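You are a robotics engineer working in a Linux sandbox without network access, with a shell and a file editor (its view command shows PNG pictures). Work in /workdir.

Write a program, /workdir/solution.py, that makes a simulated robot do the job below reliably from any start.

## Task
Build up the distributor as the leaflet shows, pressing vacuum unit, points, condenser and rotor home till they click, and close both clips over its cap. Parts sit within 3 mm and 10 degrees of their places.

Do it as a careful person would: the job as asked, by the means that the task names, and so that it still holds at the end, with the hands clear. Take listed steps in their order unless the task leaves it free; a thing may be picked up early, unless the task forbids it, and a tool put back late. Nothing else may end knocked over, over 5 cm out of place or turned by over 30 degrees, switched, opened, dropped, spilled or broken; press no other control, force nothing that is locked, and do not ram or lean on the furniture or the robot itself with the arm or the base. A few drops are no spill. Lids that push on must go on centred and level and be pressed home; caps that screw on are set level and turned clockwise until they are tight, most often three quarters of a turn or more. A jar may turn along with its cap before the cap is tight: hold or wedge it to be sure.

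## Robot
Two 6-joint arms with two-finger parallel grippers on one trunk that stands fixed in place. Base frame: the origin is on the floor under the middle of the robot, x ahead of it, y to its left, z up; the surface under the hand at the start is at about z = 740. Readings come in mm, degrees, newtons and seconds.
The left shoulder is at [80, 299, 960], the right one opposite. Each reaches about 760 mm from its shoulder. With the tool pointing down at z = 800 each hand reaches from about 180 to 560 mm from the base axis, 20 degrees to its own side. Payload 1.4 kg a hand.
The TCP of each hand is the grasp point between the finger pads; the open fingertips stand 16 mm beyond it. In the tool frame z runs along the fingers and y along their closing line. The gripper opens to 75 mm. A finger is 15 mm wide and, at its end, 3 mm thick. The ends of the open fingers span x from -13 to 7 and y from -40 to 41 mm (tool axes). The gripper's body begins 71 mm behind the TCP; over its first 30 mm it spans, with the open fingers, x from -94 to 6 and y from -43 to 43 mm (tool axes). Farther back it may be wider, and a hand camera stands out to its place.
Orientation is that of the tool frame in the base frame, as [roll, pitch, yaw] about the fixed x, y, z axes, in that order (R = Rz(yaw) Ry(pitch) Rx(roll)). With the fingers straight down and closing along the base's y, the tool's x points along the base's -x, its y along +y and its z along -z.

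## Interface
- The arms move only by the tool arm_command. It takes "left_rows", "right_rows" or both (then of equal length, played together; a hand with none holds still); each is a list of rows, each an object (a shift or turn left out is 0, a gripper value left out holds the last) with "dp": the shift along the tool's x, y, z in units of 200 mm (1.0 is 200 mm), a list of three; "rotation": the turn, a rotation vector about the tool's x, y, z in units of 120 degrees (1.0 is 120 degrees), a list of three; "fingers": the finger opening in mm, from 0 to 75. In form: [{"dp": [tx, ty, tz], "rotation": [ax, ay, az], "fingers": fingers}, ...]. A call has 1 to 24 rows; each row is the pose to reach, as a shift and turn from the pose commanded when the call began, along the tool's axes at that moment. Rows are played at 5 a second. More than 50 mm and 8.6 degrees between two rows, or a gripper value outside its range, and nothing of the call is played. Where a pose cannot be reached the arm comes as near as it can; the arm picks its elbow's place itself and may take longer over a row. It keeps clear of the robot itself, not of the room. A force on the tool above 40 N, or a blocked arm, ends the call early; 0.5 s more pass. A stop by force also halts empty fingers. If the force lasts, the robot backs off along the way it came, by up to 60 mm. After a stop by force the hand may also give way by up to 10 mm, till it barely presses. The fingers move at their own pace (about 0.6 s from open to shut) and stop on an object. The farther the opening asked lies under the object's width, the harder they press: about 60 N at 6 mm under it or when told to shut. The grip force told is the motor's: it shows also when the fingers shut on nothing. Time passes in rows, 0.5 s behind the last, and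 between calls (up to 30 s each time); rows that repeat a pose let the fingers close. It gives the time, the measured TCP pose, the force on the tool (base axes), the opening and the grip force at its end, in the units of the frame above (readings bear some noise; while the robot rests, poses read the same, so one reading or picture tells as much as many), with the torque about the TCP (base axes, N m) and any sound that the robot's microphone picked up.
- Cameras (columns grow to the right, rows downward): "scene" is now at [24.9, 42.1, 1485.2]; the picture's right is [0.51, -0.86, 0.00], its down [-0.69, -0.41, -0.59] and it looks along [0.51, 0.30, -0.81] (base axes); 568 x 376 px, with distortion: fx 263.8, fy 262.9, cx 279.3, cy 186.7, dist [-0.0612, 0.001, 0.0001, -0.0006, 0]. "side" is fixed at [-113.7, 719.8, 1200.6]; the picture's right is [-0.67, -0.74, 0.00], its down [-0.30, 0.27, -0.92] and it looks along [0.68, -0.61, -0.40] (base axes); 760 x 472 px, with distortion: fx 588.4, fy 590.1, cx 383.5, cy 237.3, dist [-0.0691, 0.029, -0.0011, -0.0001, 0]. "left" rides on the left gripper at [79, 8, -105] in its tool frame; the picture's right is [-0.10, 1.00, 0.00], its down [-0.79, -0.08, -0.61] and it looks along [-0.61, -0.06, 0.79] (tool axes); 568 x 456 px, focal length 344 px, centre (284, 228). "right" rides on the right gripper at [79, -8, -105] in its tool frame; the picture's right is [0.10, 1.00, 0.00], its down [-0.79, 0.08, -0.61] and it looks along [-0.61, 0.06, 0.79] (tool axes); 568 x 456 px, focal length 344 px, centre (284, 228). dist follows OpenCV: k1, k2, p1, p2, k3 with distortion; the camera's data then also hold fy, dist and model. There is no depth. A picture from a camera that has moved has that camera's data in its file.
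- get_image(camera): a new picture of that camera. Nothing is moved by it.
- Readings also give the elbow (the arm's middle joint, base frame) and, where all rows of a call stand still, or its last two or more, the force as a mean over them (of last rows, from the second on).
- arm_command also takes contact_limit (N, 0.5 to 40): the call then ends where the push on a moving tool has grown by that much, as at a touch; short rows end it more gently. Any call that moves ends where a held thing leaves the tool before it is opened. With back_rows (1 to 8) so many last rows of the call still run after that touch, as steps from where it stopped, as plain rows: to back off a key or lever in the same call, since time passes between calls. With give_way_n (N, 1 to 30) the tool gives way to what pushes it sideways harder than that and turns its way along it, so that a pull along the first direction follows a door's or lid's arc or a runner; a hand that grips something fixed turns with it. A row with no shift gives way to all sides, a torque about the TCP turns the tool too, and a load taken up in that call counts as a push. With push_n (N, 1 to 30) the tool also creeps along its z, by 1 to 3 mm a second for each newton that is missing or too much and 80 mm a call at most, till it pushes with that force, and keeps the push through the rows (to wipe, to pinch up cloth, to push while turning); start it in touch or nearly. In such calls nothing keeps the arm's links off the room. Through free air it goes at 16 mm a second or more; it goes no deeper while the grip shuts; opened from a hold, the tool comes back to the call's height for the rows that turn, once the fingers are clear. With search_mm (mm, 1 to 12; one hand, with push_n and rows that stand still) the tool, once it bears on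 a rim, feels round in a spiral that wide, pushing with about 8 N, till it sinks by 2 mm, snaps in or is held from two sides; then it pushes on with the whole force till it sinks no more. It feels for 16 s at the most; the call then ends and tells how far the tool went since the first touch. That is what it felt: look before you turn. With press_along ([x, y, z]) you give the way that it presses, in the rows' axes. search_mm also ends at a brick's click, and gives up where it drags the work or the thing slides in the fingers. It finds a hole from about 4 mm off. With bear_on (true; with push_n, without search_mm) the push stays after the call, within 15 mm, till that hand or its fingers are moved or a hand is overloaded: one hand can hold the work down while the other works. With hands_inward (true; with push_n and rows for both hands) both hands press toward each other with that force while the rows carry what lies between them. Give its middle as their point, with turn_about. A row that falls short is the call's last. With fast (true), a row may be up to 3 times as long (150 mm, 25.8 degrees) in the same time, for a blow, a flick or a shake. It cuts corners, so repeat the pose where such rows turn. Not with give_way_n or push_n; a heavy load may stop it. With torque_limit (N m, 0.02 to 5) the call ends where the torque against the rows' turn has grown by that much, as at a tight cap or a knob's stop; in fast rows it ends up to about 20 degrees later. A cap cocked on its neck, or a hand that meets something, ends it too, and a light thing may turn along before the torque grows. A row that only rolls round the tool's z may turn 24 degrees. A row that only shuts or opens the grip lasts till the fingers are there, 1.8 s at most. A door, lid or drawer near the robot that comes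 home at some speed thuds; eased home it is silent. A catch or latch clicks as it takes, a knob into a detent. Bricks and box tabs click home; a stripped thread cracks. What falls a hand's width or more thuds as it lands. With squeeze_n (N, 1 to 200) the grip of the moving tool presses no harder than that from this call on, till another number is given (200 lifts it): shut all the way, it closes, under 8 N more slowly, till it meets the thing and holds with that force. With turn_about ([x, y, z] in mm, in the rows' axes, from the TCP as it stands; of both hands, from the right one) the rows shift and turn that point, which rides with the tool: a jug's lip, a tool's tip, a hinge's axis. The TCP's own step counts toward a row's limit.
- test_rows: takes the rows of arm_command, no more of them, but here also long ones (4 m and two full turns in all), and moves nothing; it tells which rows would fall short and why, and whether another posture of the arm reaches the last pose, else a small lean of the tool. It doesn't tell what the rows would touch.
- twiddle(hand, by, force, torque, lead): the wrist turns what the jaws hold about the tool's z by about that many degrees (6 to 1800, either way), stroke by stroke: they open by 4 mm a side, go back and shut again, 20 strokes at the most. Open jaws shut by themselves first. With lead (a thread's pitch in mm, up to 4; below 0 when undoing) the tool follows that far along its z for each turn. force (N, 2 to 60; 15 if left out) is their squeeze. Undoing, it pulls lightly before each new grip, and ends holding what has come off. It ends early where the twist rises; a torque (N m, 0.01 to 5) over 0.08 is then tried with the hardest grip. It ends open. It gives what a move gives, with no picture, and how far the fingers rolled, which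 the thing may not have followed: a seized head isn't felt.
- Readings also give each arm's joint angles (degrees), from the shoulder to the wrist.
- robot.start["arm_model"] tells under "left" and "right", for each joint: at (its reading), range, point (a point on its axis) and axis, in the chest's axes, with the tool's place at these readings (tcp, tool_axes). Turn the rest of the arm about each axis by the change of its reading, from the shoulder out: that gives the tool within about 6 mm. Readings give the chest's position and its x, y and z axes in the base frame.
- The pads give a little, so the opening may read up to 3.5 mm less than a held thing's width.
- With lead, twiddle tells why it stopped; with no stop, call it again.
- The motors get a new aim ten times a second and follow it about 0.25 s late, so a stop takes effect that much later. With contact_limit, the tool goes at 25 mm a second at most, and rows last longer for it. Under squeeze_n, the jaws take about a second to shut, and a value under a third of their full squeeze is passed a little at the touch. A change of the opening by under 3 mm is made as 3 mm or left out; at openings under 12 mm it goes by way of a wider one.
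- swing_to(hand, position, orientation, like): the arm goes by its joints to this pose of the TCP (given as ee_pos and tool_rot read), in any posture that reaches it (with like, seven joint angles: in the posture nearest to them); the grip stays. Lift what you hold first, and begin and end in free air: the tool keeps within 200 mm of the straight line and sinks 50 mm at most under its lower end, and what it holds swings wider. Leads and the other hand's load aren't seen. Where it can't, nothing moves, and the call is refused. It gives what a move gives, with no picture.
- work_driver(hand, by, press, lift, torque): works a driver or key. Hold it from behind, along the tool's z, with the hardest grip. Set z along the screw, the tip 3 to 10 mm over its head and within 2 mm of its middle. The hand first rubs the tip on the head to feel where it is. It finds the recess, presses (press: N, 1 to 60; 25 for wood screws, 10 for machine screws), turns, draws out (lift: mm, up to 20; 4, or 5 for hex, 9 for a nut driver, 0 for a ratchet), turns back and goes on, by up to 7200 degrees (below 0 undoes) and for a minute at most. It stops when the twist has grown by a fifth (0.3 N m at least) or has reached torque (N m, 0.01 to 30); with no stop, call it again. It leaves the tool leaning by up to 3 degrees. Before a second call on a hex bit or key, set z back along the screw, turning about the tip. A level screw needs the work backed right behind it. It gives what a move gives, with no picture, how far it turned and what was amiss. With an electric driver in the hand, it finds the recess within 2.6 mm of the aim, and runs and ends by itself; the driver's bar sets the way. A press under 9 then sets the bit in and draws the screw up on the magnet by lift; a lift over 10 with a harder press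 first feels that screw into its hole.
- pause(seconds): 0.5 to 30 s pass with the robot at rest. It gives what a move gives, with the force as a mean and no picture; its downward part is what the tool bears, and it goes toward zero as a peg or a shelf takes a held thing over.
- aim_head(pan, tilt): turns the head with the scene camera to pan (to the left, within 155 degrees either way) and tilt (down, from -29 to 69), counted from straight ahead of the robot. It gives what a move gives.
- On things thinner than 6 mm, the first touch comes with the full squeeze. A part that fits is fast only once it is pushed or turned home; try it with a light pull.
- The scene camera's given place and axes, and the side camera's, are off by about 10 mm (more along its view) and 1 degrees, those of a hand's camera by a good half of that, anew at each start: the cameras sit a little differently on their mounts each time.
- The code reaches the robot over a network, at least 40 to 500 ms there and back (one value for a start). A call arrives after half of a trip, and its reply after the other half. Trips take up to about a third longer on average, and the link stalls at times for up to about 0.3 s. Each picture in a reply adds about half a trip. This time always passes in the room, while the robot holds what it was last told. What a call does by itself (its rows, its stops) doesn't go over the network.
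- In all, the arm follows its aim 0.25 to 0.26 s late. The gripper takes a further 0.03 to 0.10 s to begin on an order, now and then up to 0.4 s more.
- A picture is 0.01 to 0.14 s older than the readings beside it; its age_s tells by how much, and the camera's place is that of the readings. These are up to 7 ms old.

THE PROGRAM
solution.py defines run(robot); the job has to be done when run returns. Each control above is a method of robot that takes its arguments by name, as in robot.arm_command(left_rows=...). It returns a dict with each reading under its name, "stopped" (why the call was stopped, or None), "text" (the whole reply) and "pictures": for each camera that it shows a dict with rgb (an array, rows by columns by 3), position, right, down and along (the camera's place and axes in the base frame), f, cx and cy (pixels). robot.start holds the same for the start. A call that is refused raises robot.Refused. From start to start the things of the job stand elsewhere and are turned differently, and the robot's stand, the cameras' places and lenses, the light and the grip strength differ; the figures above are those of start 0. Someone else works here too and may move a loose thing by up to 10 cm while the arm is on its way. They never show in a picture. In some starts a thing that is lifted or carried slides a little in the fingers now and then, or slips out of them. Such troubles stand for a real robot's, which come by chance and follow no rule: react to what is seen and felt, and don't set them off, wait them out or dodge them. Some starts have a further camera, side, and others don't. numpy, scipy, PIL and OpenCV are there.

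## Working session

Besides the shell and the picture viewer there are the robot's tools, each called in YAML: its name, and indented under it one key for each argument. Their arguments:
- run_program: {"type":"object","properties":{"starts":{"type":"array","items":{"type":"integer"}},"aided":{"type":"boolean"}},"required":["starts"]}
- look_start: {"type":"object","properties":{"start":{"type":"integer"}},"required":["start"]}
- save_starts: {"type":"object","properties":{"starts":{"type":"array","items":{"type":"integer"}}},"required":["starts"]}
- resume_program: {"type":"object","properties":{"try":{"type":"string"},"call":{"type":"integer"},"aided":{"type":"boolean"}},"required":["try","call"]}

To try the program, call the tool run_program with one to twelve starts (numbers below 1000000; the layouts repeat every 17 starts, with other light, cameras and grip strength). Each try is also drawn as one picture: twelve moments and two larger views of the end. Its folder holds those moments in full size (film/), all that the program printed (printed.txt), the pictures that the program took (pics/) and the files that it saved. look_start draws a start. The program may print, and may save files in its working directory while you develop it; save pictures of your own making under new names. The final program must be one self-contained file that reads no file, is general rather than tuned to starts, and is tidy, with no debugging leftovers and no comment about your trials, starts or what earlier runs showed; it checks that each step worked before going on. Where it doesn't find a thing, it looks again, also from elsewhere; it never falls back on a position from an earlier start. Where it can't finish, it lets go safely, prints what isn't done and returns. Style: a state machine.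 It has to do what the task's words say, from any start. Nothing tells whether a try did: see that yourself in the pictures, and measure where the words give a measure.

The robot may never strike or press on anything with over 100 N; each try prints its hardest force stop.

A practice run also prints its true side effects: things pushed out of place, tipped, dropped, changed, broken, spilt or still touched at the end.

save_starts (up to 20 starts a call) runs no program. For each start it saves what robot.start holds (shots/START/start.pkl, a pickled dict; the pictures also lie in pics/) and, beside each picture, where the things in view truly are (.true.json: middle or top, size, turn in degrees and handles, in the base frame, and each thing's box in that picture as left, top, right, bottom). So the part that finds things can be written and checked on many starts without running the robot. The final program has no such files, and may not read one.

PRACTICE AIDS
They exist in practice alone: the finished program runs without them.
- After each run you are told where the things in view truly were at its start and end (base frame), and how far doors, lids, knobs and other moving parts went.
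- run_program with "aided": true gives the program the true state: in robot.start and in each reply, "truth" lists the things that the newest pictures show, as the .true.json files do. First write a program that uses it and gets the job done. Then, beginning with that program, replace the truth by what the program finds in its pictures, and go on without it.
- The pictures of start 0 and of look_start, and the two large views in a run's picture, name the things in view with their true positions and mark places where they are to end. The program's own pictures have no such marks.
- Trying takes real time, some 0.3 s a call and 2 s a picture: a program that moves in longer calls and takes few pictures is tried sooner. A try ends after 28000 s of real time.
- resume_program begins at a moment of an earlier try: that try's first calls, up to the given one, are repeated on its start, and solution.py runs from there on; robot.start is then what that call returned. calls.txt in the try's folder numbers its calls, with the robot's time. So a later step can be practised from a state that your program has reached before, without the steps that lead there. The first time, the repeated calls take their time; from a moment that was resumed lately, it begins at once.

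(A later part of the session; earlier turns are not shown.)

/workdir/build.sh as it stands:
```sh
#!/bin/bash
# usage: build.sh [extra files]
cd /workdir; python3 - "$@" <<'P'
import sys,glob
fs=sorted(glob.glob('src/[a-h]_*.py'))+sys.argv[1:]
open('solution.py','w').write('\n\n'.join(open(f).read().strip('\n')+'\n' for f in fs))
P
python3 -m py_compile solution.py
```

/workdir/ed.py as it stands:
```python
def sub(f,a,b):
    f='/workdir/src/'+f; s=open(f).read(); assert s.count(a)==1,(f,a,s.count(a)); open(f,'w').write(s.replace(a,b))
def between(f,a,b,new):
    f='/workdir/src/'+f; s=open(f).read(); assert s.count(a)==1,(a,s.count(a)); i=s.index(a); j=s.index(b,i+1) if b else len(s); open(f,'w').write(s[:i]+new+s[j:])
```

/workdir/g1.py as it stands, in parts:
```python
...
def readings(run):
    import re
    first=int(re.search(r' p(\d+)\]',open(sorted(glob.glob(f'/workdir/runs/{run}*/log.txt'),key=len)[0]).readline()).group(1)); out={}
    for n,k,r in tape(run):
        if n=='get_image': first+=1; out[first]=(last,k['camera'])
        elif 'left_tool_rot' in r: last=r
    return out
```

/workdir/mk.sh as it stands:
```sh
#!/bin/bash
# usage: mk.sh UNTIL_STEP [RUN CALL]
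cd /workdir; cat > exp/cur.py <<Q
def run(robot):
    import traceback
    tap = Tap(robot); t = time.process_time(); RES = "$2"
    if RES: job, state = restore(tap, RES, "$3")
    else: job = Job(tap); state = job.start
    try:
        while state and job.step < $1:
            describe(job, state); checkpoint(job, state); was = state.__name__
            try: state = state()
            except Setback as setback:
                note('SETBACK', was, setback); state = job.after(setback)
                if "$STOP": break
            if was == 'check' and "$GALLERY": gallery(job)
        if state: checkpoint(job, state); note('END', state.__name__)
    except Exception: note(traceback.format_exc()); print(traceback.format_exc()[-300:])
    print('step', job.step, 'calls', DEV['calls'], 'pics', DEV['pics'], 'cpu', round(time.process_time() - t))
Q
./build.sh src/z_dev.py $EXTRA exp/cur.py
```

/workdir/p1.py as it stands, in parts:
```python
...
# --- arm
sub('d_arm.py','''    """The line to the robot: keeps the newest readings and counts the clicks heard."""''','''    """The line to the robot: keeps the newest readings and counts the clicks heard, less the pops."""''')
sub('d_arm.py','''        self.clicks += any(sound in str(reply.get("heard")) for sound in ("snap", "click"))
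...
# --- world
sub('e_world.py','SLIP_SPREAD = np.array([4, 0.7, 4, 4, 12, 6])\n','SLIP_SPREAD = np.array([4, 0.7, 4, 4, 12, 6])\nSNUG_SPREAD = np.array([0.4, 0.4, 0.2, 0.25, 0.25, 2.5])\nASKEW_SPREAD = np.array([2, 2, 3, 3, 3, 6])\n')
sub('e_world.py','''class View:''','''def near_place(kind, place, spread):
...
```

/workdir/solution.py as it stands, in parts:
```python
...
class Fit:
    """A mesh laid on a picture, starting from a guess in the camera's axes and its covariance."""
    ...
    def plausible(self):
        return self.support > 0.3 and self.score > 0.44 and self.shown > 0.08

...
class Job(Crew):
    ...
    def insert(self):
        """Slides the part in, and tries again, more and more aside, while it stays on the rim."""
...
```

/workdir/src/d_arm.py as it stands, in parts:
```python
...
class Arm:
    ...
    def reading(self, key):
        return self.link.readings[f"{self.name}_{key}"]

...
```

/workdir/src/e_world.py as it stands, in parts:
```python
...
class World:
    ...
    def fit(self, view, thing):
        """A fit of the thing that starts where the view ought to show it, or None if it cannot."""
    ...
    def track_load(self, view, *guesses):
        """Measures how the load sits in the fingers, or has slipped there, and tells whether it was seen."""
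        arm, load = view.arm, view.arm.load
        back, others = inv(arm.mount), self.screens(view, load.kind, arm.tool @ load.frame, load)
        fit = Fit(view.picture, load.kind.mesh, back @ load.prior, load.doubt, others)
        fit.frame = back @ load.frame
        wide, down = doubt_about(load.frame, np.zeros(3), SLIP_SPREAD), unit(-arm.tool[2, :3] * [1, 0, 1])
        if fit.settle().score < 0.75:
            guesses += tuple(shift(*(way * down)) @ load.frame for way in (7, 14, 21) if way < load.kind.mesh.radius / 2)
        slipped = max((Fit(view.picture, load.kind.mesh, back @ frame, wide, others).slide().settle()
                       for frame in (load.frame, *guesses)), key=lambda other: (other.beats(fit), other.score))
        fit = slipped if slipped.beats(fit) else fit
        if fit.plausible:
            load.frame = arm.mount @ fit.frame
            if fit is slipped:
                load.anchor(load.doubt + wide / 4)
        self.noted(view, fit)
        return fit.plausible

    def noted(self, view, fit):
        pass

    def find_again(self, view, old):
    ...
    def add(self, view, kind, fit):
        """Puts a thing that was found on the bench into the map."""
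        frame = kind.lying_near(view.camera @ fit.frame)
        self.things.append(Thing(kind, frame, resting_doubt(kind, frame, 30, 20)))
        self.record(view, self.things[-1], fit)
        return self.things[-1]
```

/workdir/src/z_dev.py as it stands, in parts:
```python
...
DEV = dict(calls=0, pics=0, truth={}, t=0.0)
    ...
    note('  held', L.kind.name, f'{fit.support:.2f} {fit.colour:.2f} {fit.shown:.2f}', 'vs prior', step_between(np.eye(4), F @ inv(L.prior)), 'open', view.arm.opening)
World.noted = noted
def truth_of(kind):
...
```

```bash
cd /workdir && cat src/c_fit.py; sed -n 110,200p src/a_geom.py
```

```text
# ----------------------------------------------------------------------------------------------
# Fitting meshes to pictures
# ----------------------------------------------------------------------------------------------


# Colours against the bench's wood, as logarithms: red over green, blue over green, brightness.
# Each row has a material, its share of that material, the mean and the spread.
SHADES = [
    (BENCH, 0.66, -0.00, 0.02, -0.04, 0.028, 0.039, 0.121),
    (BENCH, 0.34, 0.04, -0.03, -0.34, 0.028, 0.039, 0.229),
    (ALLOY, 0.78, -0.12, 0.20, 0.01, 0.028, 0.039, 0.269),
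    (ALLOY, 0.22, -0.01, 0.04, -0.33, 0.028, 0.046, 0.156),
    (BLUE, 0.58, -0.25, 0.42, -0.51, 0.032, 0.039, 0.285),
    (BLUE, 0.42, -0.25, 0.40, -0.70, 0.163, 0.182, 0.460),
    (STEEL, 0.52, -0.11, 0.21, -0.02, 0.028, 0.039, 0.317),
    (STEEL, 0.29, 0.04, -0.04, -0.45, 0.028, 0.039, 0.194),
    (STEEL, 0.19, -0.03, 0.09, -0.32, 0.028, 0.048, 0.304),
    (STEEL, 0.15, 0.00, 0.08, -1.30, 0.060, 0.080, 0.400),
    (DARK, 0.58, -0.16, 0.26, -0.64, 0.030, 0.039, 0.316),
    (DARK, 0.42, -0.01, 0.06, -1.11, 0.054, 0.088, 0.398),
    (BRASS, 0.43, 0.13, -0.37, -0.55, 0.042, 0.058, 0.160),
    (BRASS, 0.35, 0.04, -0.21, -0.30, 0.043, 0.069, 0.167),
    (BRASS, 0.23, -0.05, -0.05, 0.12, 0.028, 0.077, 0.176),
    (RED, 1.00, 0.54, 0.04, -0.50, 0.190, 0.066, 0.313),
    (ORANGE, 0.60, 0.23, -0.14, -0.23, 0.113, 0.124, 0.198),
    (ORANGE, 0.40, 0.49, -0.32, -0.84, 0.047, 0.068, 0.153),
    (MAROON, 0.69, 0.26, -0.00, -1.07, 0.055, 0.078, 0.208),
    (MAROON, 0.31, 0.09, 0.13, -0.66, 0.083, 0.063, 0.311),
    (BLACK, 0.53, -0.14, 0.25, -1.37, 0.050, 0.053, 0.549),
    (BLACK, 0.47, 0.02, 0.03, -0.86, 0.044, 0.080, 0.481),
    (BEECH, 0.67, 0.08, -0.15, -0.41, 0.040, 0.082, 0.199),
    (BEECH, 0.33, 0.07, -0.16, -0.09, 0.043, 0.085, 0.183),
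    (PAPER, 1.00, -0.15, 0.30, 0.24, 0.030, 0.039, 0.121),
]
SHADE_LOW, SHADE_STEP, SHADE_COUNT = np.array([-0.8, -0.9, -2.8]), np.array([0.03, 0.035, 0.1]), (64, 64, 36)


def evidence_table():
    """For each colour and material: from -1 where the colour speaks against it to 1 where for it."""
    colours = SHADE_LOW + SHADE_STEP * np.indices(SHADE_COUNT).reshape(3, -1).T
    density = np.full((len(colours), PAPER + 1), 0.01)
    for material, share, *numbers in SHADES:
        mean, spread = np.reshape(numbers, (2, 3))
        density[:, material] += share / spread.prod() / (1 + np.sum(((colours - mean) / spread) ** 2, axis=1) / 8) ** 5.5
    odds = density / np.maximum(density[:, :1], density.max(axis=1, keepdims=True) / 12)
    odds[:, BENCH] = density[:, BENCH] / density[:, 1:].max(axis=1)
    return np.clip(np.log(odds) / 2, -1, 1).astype(np.float32)


EVIDENCE = evidence_table()


class Picture:
    """A hand camera's picture with its gradients and colours."""

    def __init__(self, data):
        rgb = np.asarray(data["rgb"], np.uint8)
        self.focal, self.centre = float(data["f"]), np.array([data["cx"], data["cy"]], float) - 0.5
        self.size = np.array(rgb.shape[1::-1])
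        axes = np.array([data["right"], data["down"], data["along"]]).T
        self.frame = pose(Rotation.from_matrix(axes).as_matrix(), data["position"])
        self.rgb = cv2.GaussianBlur(rgb.astype(np.float32), (0, 0), 0.6)
        self.dx = cv2.Scharr(self.rgb, cv2.CV_32F, 1, 0, scale=1 / 32)
        self.dy = cv2.Scharr(self.rgb, cv2.CV_32F, 0, 1, scale=1 / 32)
        self.shades = np.clip(np.rint((self.colours() - SHADE_LOW) / SHADE_STEP), 0, np.array(SHADE_COUNT) - 1)
        self.shades = np.ravel_multi_index(self.shades.astype(int).transpose(2, 0, 1), SHADE_COUNT).astype(np.int32)

    def colours(self):
        some = self.rgb[::4, ::4].reshape(-1, 3) + 1
        red, blue = some[:, 0] / some[:, 1], some[:, 2] / some[:, 1]
        wood = some[(red > 1.05) & (red < 1.45) & (blue > 0.5) & (blue < 0.88) & (some[:, 1] > 60)]
        usual = np.array([180, 150, 105])
        logs = np.log(self.rgb * (usual / np.median(np.vstack([wood, usual]), axis=0)) + 8) - np.log(usual + 8)
        return logs @ np.array([[1, 0, 1 / 3], [-1, -1, 1 / 3], [0, 1, 1 / 3]])

    def evidence(self, pixels, materials):
        """How much the colours at the pixels speak for the materials."""
        x, y = np.moveaxis(np.clip(np.rint(pixels), 0, self.size - 1).astype(int), -1, 0)
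        return EVIDENCE[self.shades[y, x], materials]

    def project(self, points):
        """Pixels of points in the camera's axes."""
        return points[..., :2] / np.maximum(points[..., 2:], 1.0) * self.focal + self.centre

    def rays(self, pixels):
        flat = (np.asarray(pixels, float) - self.centre) / self.focal
        return np.concatenate([flat, np.ones_like(flat[..., :1])], axis=-1)

    def holds(self, pixels, border=3):
        return np.all((pixels >= border) & (pixels <= self.size - 1 - border), axis=-1)

    def edge_strength(self, pixels, normals):
        """How clearly an edge runs through the pixels (n x m x 2) across the normals (n x 2)."""
        dx, dy = sample(self.dx, pixels), sample(self.dy, pixels)
        nx, ny = normals[:, 0, None, None], normals[:, 1, None, None]
        across = np.sqrt(np.mean((dx * nx + dy * ny) ** 2, axis=2))
        along = np.sqrt(np.mean((dx * ny - dy * nx) ** 2, axis=2))
        level = sample(self.rgb, pixels).mean(axis=2)
        return np.maximum(across - along, 0) / (0.035 * level + 2.5)


def sample(image, pixels):
    pixels = np.asarray(pixels, np.float32)
    return cv2.remap(image, pixels[..., 0], pixels[..., 1], cv2.INTER_LINEAR, borderMode=cv2.BORDER_REPLICATE)


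class Scenery:
    """The triangles that face a camera, ready to be hit by its rays."""

    def __init__(self, picture, bodies):
        corners, normals, owner, material = [], [], [], []
        for index, (mesh, frame) in enumerate(bodies):
            triangles = carry(frame, mesh.points)[mesh.faces]
            turned = mesh.normals @ frame[:3, :3].T
            keep = (np.sum(turned * triangles[:, 0], axis=1) < -1e-3) & (triangles[:, :, 2].min(axis=1) > 5)
            corners.append(triangles[keep])
            normals.append(turned[keep])
            material.append(mesh.material[keep])
            owner.append(np.full(keep.sum(), index))
        corners, normals = np.vstack(corners), np.vstack(normals)
        self.picture = picture
        self.normals = np.vstack([normals, np.zeros(3)])
        self.owner, self.material = np.concatenate(owner + [[-1]]), np.concatenate(material + [[-1]])
        pixels = picture.project(corners)
        self.low, self.high = pixels.min(axis=1), pixels.max(axis=1)
        self.walls = np.cross(np.roll(corners, -1, axis=1), corners)
        self.nearness = normals / np.sum(normals * corners[:, 0], axis=1, keepdims=True)

    def hit(self, pixels):
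        """The nearest triangle at each pixel (-1 for none), its depth, and whether the first body is there."""
        face, depth, first = np.full(len(pixels), -1), np.full(len(pixels), 1e5), np.zeros(len(pixels), bool)
        rays = self.picture.rays(pixels)
        tiles = np.floor(pixels / 48).astype(int) @ [1, 1000]
        for tile in np.unique(tiles):
            these = np.nonzero(tiles == tile)[0]
            near = np.nonzero(np.all((self.high >= pixels[these].min(axis=0))
                                     & (self.low <= pixels[these].max(axis=0)), axis=1))[0]
            if len(near):
                ray = rays[these]
                inside = (ray @ self.walls[near, 0].T >= 0) & (ray @ self.walls[near, 1].T >= 0)
                nearness = (ray @ self.nearness[near].T) * (inside & (ray @ self.walls[near, 2].T >= 0))
                best = nearness.max(axis=1)
                face[these] = np.where(best > 0, near[nearness.argmax(axis=1)], -1)
                depth[these] = 1 / np.maximum(best, 1e-5)
                first[these] = np.any(nearness[:, self.owner[near] == 0] > 0, axis=1)
        return face, depth, first


class Outline:
    """Points on the edges of a mesh that a picture ought to show."""

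    def __init__(self, picture, mesh, frame, others=(), spacing=3.0):
        points = carry(frame, mesh.points)
        facing = np.sum(mesh.normals @ frame[:3, :3].T * points[mesh.faces[:, 0]], axis=1) < 0
        fronts = facing[mesh.edge_faces].sum(axis=1)
        edges = mesh.edges[(fronts == 1) | (mesh.sharp & (fronts == 2))]
        edges = edges[points[edges, 2].min(axis=1) > 20]
        span = picture.project(points[edges[:, 1]]) - picture.project(points[edges[:, 0]])
        length = np.linalg.norm(span, axis=1) + 1e-9
        count = np.clip(np.ceil(length / spacing), 1, 200).astype(int)
        which = np.repeat(np.arange(len(edges)), count)
        share = ((np.arange(len(which)) - (np.cumsum(count) - count)[which] + 0.5) / count[which])[:, None]
        local = mesh.points[edges[which, 0]] * (1 - share) + mesh.points[edges[which, 1]] * share
        seen = carry(frame, local)
        pixels = picture.project(seen)
        normals = (span[:, ::-1] * [1, -1] / length[:, None])[which]
        scenery = Scenery(picture, [(mesh, frame), *others])
        face, depth, _ = scenery.hit(np.vstack([pixels, pixels + 0.4 * normals, pixels - 0.4 * normals]))
        (_, one, two), (middle, first, second) = face.reshape(3, -1), depth.reshape(3, -1)
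        differ = ((scenery.material[one] != scenery.material[two]) | (np.abs(first - second) > 4)
                  | (np.sum(scenery.normals[one] * scenery.normals[two], axis=1) < cos(25)))
        own = (scenery.owner[one] == 0) | (scenery.owner[two] == 0)
        keep = differ & own & (middle > seen[:, 2] - 0.3) & picture.holds(pixels)
        self.local, self.pixels, self.normals = local[keep], pixels[keep], normals[keep]
        self.length = (length / count)[which][keep]
        self.sides = np.stack([scenery.material[one], scenery.material[two]], 1)[keep]


def pixel_slopes(picture, frame, local, normals):
    """How far edge points move across their edges for each of the six numbers of a step."""
    seen = carry(frame, local)
    across = np.column_stack([normals, -np.sum(normals * seen[:, :2], axis=1) / seen[:, 2]])
    across = (across * picture.focal / seen[:, 2:]) @ frame[:3, :3]
    return np.hstack([across, np.cross(local, across) * DEG])


def edge_peaks(picture, outline, reach):
    """The places and clearness of the edges that lie across each outline point."""
    offsets = np.arange(-reach - 0.5, reach + 0.75, 0.5)
    strength = picture.edge_strength(outline.pixels[:, None] + offsets[None, :, None] * outline.normals[:, None],
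                                     outline.normals)
    strength = cv2.GaussianBlur(strength, (3, 1), 0)
    before, here, after = strength[:, :-2], strength[:, 1:-1], strength[:, 2:]
    peak = (here > before) & (here >= after)
    places = offsets[1:-1] + 0.25 * (after - before) / np.maximum(2 * here - before - after, 1e-6) * peak
    return places, peak * here ** 2 / (here ** 2 + 0.6)


def match_edges(places, clearness, moved, width):
    """Each point's distance to its likeliest edge and the trust in that edge."""
    odds = clearness * np.exp(-0.5 * ((places - moved[:, None]) / width) ** 2)
    total = odds.sum(axis=1) + 1e-9
    return (odds * places).sum(axis=1) / total - moved, total / (total + 0.35)


class Painting:
    """The materials that a picture ought to show on a mesh, and the bench close round it."""

    def __init__(self, picture, mesh, frame, others=(), count=500):
        corners = picture.project(carry(frame, mesh.points))
        low, high = corners.min(axis=0), corners.max(axis=0)
        pace = max(math.sqrt(np.prod(high - low) / count), 1.0)
        grid = np.stack(np.meshgrid(*[np.arange(a - 2 * pace, b + 2 * pace, pace)
                                      for a, b in zip(low, high)]), axis=-1)
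        pixels = grid.reshape(-1, 2)
        scenery = Scenery(picture, [(mesh, frame), *others])
        face, _, whole = scenery.hit(pixels)
        own, inside = scenery.owner[face] == 0, picture.holds(pixels, 0)
        near = cv2.dilate(own.reshape(grid.shape[:2]).astype(np.uint8), np.ones((5, 5), np.uint8)).ravel() > 0
        keep = inside & (own | (near & (face < 0)))
        self.pixels, self.own = pixels[keep], own[keep]
        self.materials = np.where(own, scenery.material[face], BENCH)[keep]
        self.shown = self.own.sum() / max(whole.sum(), 1)

    def agreement(self, picture, offsets=np.zeros((1, 2))):
        """How well the picture's colours agree, at most 1, with the painting moved by each offset."""
        weights = np.where(self.own, 0.65 / max(self.own.sum(), 1), 0.35 / max((~self.own).sum(), 1))
        return picture.evidence(self.pixels + offsets[:, None], self.materials) @ weights / max(weights.sum(), 0.1)


class Fit:
    """A mesh laid on a picture, starting from a guess in the camera's axes and its covariance."""

    def __init__(self, picture, mesh, guess, doubt, others=()):
        self.picture, self.mesh, self.guess, self.doubt, self.others = picture, mesh, guess, doubt, others
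        self.frame, self.grip, self.support, self.colour, self.shown = guess, np.zeros((6, 6)), 0.0, -1.0, 0.0

    @property
    def score(self):
        return self.support + 0.5 * self.colour

    @property
    def plausible(self):
        return self.support > 0.3 and self.score > 0.44 and self.shown > 0.08

    @property
    def convincing(self):
        return self.support > 0.36 and self.score > 0.68 and self.shown > 0.7

    def beats(self, other):
        """Whether this fit is clearly better than another and clearly elsewhere."""
        apart = np.linalg.norm(carry(self.frame - other.frame, self.mesh.points), axis=1).max()
        return (self.score > other.score + 0.04 and self.shown > 0.6 * other.shown
                and (apart > 1.5 or not other.plausible))

    def slide(self):
        """Moves the mesh across the picture to where the colours agree best."""
        slopes = pixel_slopes(self.picture, self.frame, np.tile(self.mesh.middle, (2, 1)), np.eye(2))
        spread = slopes @ self.doubt @ slopes.T + 0.1 * np.eye(2)
        reach = np.minimum(3 * np.sqrt(np.diag(spread)), 70)
        painting = Painting(self.picture, self.mesh, self.frame, self.others)
        best = np.zeros(2)
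        for span in (reach, reach / 6):
            offsets = best + np.stack(np.meshgrid(*np.linspace(-span, span, 15).T), axis=-1).reshape(-1, 2)
            agreement = painting.agreement(self.picture, offsets)
            index = np.argmax(agreement - 0.004 * np.sum(offsets @ np.linalg.inv(spread) * offsets, axis=1))
            best, self.colour, self.shown = offsets[index], float(agreement[index]), painting.shown
        self.frame = self.frame @ step_pose(self.doubt @ slopes.T @ np.linalg.solve(spread, best))
        return self

    def turned(self, angle):
        """A new fit that starts from this one, turned about the mesh's z."""
        turn = pose(rz(angle))
        back = adjoint(inv(turn))
        fit = Fit(self.picture, self.mesh, self.guess @ turn, back @ self.doubt @ back.T, self.others)
        fit.frame = self.frame @ turn
        return fit

    def held_back(self):
        """The further step that the edges would have asked for without the guess."""
        pull = np.linalg.solve(self.doubt, step_between(self.guess, self.frame))
        return np.linalg.solve(self.grip + 1e-3 * np.eye(6), pull)

    def outline(self):
        return Outline(self.picture, self.mesh, self.frame, self.others)

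    def settle(self, widths=(2.5, 1.6, 1.1, 0.8)):
        """Draws the mesh's edges onto those of the picture. The grip tells how firmly they hold it."""
        prior = np.linalg.inv(self.doubt)
        for width in widths:
            outline = self.outline()
            if len(outline.pixels) < 8:
                self.support = 0.0
                return self
            places, clearness = edge_peaks(self.picture, outline, max(3, 2.5 * width))
            slopes = pixel_slopes(self.picture, self.frame, outline.local, outline.normals)
            step, so_far = np.zeros(6), step_between(self.guess, self.frame)
            for _ in range(6):
                miss, trust = match_edges(places, clearness, slopes @ step, width)
                weighted = slopes.T * (trust * outline.length / (10 * width ** 2))
                self.grip = weighted @ slopes
                step += np.linalg.solve(self.grip + prior, weighted @ miss - prior @ (step + so_far))
            self.frame = self.frame @ step_pose(step)
            self.support = float(trust @ outline.length / outline.length.sum())
        painting = Painting(self.picture, self.mesh, self.frame, self.others)
        self.colour, self.shown = float(painting.agreement(self.picture)[0]), painting.shown
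        return self


class FingerFit(Fit):
    """The fingers laid on the picture of their own camera, by their dark silhouette."""

    def outline(self):
        outline = Outline(self.picture, self.mesh, self.frame, spacing=4)
        keep = (outline.sides.min(axis=1) < 0) & (outline.local[:, 2] > -46)
        vars(outline).update({name: values[keep] for name, values in vars(outline).items()})
        return outline

    def slide(self):
        outline = self.outline()
        outward = (np.where(outline.sides[:, :1] < 0, 2.5, -2.5) * outline.normals)[:, None]
        shifts = np.array(list(itertools.product(np.arange(-15, 15.1, 1.5), repeat=3)))
        pixels = self.picture.project(carry(self.frame, outline.local[:, None] + shifts))
        light = np.log(self.picture.rgb.mean(axis=2) + 8)
        contrast = np.clip(sample(light, pixels + outward) - sample(light, pixels - outward), -0.3, 0.5)
        self.frame = self.frame @ shift(*shifts[contrast.mean(axis=0).argmax()])
        return self
# Meshes
# ----------------------------------------------------------------------------------------------


class Mesh:
    """Triangles with a material each, and the edges that they share."""

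    def __init__(self, *solids):
        starts = np.cumsum([0] + [len(s[0]) for s in solids])
        self.points = np.vstack([s[0] for s in solids])
        faces = np.vstack([s[1] + start for s, start in zip(solids, starts)])
        material = np.concatenate([s[2] for s in solids])
        corners = self.points[faces]
        normals = np.cross(corners[:, 1] - corners[:, 0], corners[:, 2] - corners[:, 0])
        area = np.linalg.norm(normals, axis=1) / 2
        real = area > 1e-6
        self.faces, self.material, self.area = faces[real], material[real], area[real]
        self.normals = normals[real] / (2 * self.area[:, None])
        sharing = {}
        for index, face in enumerate(self.faces.tolist()):
            for a, b in zip(face, face[1:] + face[:1]):
                sharing.setdefault((min(a, b), max(a, b)), []).append(index)
        table = np.array([[*edge, *both] for edge, both in sharing.items() if len(both) == 2])
        bend = np.sum(self.normals[table[:, 2]] * self.normals[table[:, 3]], axis=1)
        sharp = (bend < cos(28)) | (self.material[table[:, 2]] != self.material[table[:, 3]])
        useful = sharp | (bend < 0.99999)
        self.edges, self.edge_faces, self.sharp = table[useful, :2], table[useful, 2:], sharp[useful]
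        self.low, self.high = self.points.min(axis=0), self.points.max(axis=0)
        self.middle = (self.low + self.high) / 2
        self.radius = float(np.linalg.norm(self.points - self.middle, axis=1).max())
        self.clouds = {}

    def cloud(self, pace):
        """Points all over the surface, about so far apart."""
        if pace not in self.clouds:
            random = np.random.default_rng(0)
            count = int(8 * self.area.sum() / pace ** 2)
            corners = self.points[self.faces[random.choice(len(self.area), count, p=self.area / self.area.sum())]]
            points = np.vstack([self.points, np.einsum("nk,nkj->nj", random.dirichlet([1, 1, 1], count), corners)])
            self.clouds[pace] = points[np.unique(np.floor(points / pace), axis=0, return_index=True)[1]]
        return self.clouds[pace]


def loft(rings, material, caps=True):
    """A skin over rings of points, each counter-clockwise as seen from the next."""
    count = len(rings[0])
    materials = material if isinstance(material, list) else [material] * (len(rings) - 1)
    here = np.arange(count)
    beside = (here + 1) % count
    faces, kinds = [], []
    for level, kind in enumerate(materials):
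        a, b = here + level * count, beside + level * count
        faces += [np.stack([a, b, b + count], 1), np.stack([a, b + count, a + count], 1)]
        kinds += [kind] * (2 * count)
    if caps:
        fan = np.stack([np.zeros(count - 2, int), here[1:-1], here[2:]], 1)
        faces += [fan[:, ::-1], fan + (len(rings) - 1) * count]
        kinds += [materials[0]] * (count - 2) + [materials[-1]] * (count - 2)
    return np.vstack(rings).astype(float), np.vstack(faces), np.array(kinds)


def lathe(profile, material, sides=20, caps=True):
    """A solid of revolution about z from (radius, height) pairs."""
    turn = np.arange(sides) * 2 * math.pi / sides
    return loft([np.stack([r * np.cos(turn), r * np.sin(turn), np.full(sides, z)], 1)
                 for r, z in profile], material, caps)


def rectangle(x0, x1, y0, y1, z):
    return np.array([[x0, y0, z], [x1, y0, z], [x1, y1, z], [x0, y1, z]], float)


def box(x0, x1, y0, y1, z0, z1, material):
    return loft([rectangle(x0, x1, y0, y1, z0), rectangle(x0, x1, y0, y1, z1)], material)


def placed(solid, rot=None, at=(0, 0, 0)):
    return carry(pose(rot, at), solid[0]), solid[1], solid[2]


def flatted(solid, low=-np.inf, high=np.inf):
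    """The solid with flats cut at two values of x."""
    points = solid[0].copy()
    points[:, 0] = np.clip(points[:, 0], low, high)
    return points, solid[1], solid[2]


def both_ways(*solids):
    """The solids and their copies after half a turn about z."""
    return [placed(solid, rz(turn)) for turn in (0, 180) for solid in solids]
```

```bash
cd /workdir && (OMP_NUM_THREADS=1 timeout 570 python3 sim.py 0 1 2 3 4 5 6 7 > /tmp/s1.txt 2>&1 & OMP_NUM_THREADS=1 timeout 570 python3 sim.py 8 9 10 11 12 13 14 15 16 > /tmp/s2.txt 2>&1; wait); cat /tmp/s1.txt /tmp/s2.txt | awk '{print $1,$2,NF-2,$NF}' | tr '\n' ';'; grep -c "FAIL\|LOOP\|Trace" /tmp/s1.txt /tmp/s2.txt; grep "^8 \|^12 " /tmp/s2.txt
```

```text
0 43s 13 cap:L-10/-10(3);1 54s 14 cap:L-10/-10(1);2 17s 13 cap:R0/-0(0);3 162s 15 cap:R0/-0(0);4 14s 13 cap:R-10/-10(1);5 14s 15 cap:L-10/-10(2);6 11s 12 cap:L-10/-10(2);7 16s 16 cap:L-10/-10(1);8 12s 13 cap:R-10/-10(1);9 13s 14 cap:L20/20(4);10 25s 14 cap:L-10/-10(1);11 12s 13 cap:L-0/0(1);12 10s 13 cap:R-0/-0(0);13 14s 14 cap:L0/0(0);14 12s 15 cap:R-0/0(0);15 17s 17 cap:L0/0(0);16 16s 15 cap:L0/0(0);/tmp/s1.txt:0
/tmp/s2.txt:0
8 12s vacu:L-0/0> vacu:L24/24(2) plat:L-0/0(0) poin:L27/-39> poin:L0/0(0) cond:L0/0(0) shaf:L17/-50(7) shaf:L-0/-0(0) weig:L-10/-10(2) weig:L10/10> weig:L0/-0(1) roto:R20/20(1) cap:R-10/-10(1)
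12 10s shaf:L16/15> vacu:L15/18(2) plat:L10/10(1) poin:L36/36> poin:L27/-39> poin:L9/9(0) cond:L18/18(2) shaf:R35/-30(5) shaf:R-0/-0(0) weig:R10/10(1) weig:R0/-0(5) roto:R-0/0(1) cap:R-0/-0(0)
```

```bash
cd /workdir && cat > /tmp/e.py <<'E'
import sys; sys.path.insert(0,'/workdir')
from ed import *
sub('e_world.py','''        self.noted(view, fit)
        return fit.plausible

    def noted(self, view, fit):
        pass
''','''        return fit.plausible
''')
sub('d_arm.py','''    @property
    def force(self):
        return np.array(self.link.readings.get(f"{self.name}_mean force", self.reading("wrist_force")))

''','')
sub('z_dev.py','World.noted = noted','''Arm.force = property(lambda s: np.array(s.link.readings.get(f"{s.name}_mean force", s.reading("wrist_force"))))
_pl = Fit.plausible.fget
def pl(s): DEV['fit'] = s; return _pl(s)
Fit.plausible = property(pl)
_tl = World.track_load
def track_load(s, view, *g):
    ok = _tl(s, view, *g); noted(s, view, DEV['fit']); return ok
World.track_load = track_load''')
E
python3 /tmp/e.py; ./build.sh; python3 - <<'E'
import re,ast,collections
s=open('/workdir/solution.py').read(); t=ast.parse(s)
names=set()
for n in ast.walk(t):
    if isinstance(n,(ast.FunctionDef,ast.ClassDef)): names.add(n.name)
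    if isinstance(n,ast.Name) and isinstance(n.ctx,ast.Store): names.add(n.id)
    if isinstance(n,ast.Attribute) and isinstance(n.ctx,ast.Store): names.add(n.attr)
    if isinstance(n,ast.arg): names.add(n.arg)
c=collections.Counter(re.findall(r'\w+',s))
print([n for n in names if c[n]<2])
print([(i+1,len(l)) for i,l in enumerate(s.split('\n')) if len(l)>120], len(s.split('\n')))
E
python3 -m pyflakes solution.py 2>&1 | head; ./mk.sh 11
```

```text
['run']
[(284, 122), (411, 121), (1039, 121), (1202, 121), (1492, 122), (1544, 121), (2031, 127), (2415, 124)] 2552
python3.13: No module named pyflakes
```

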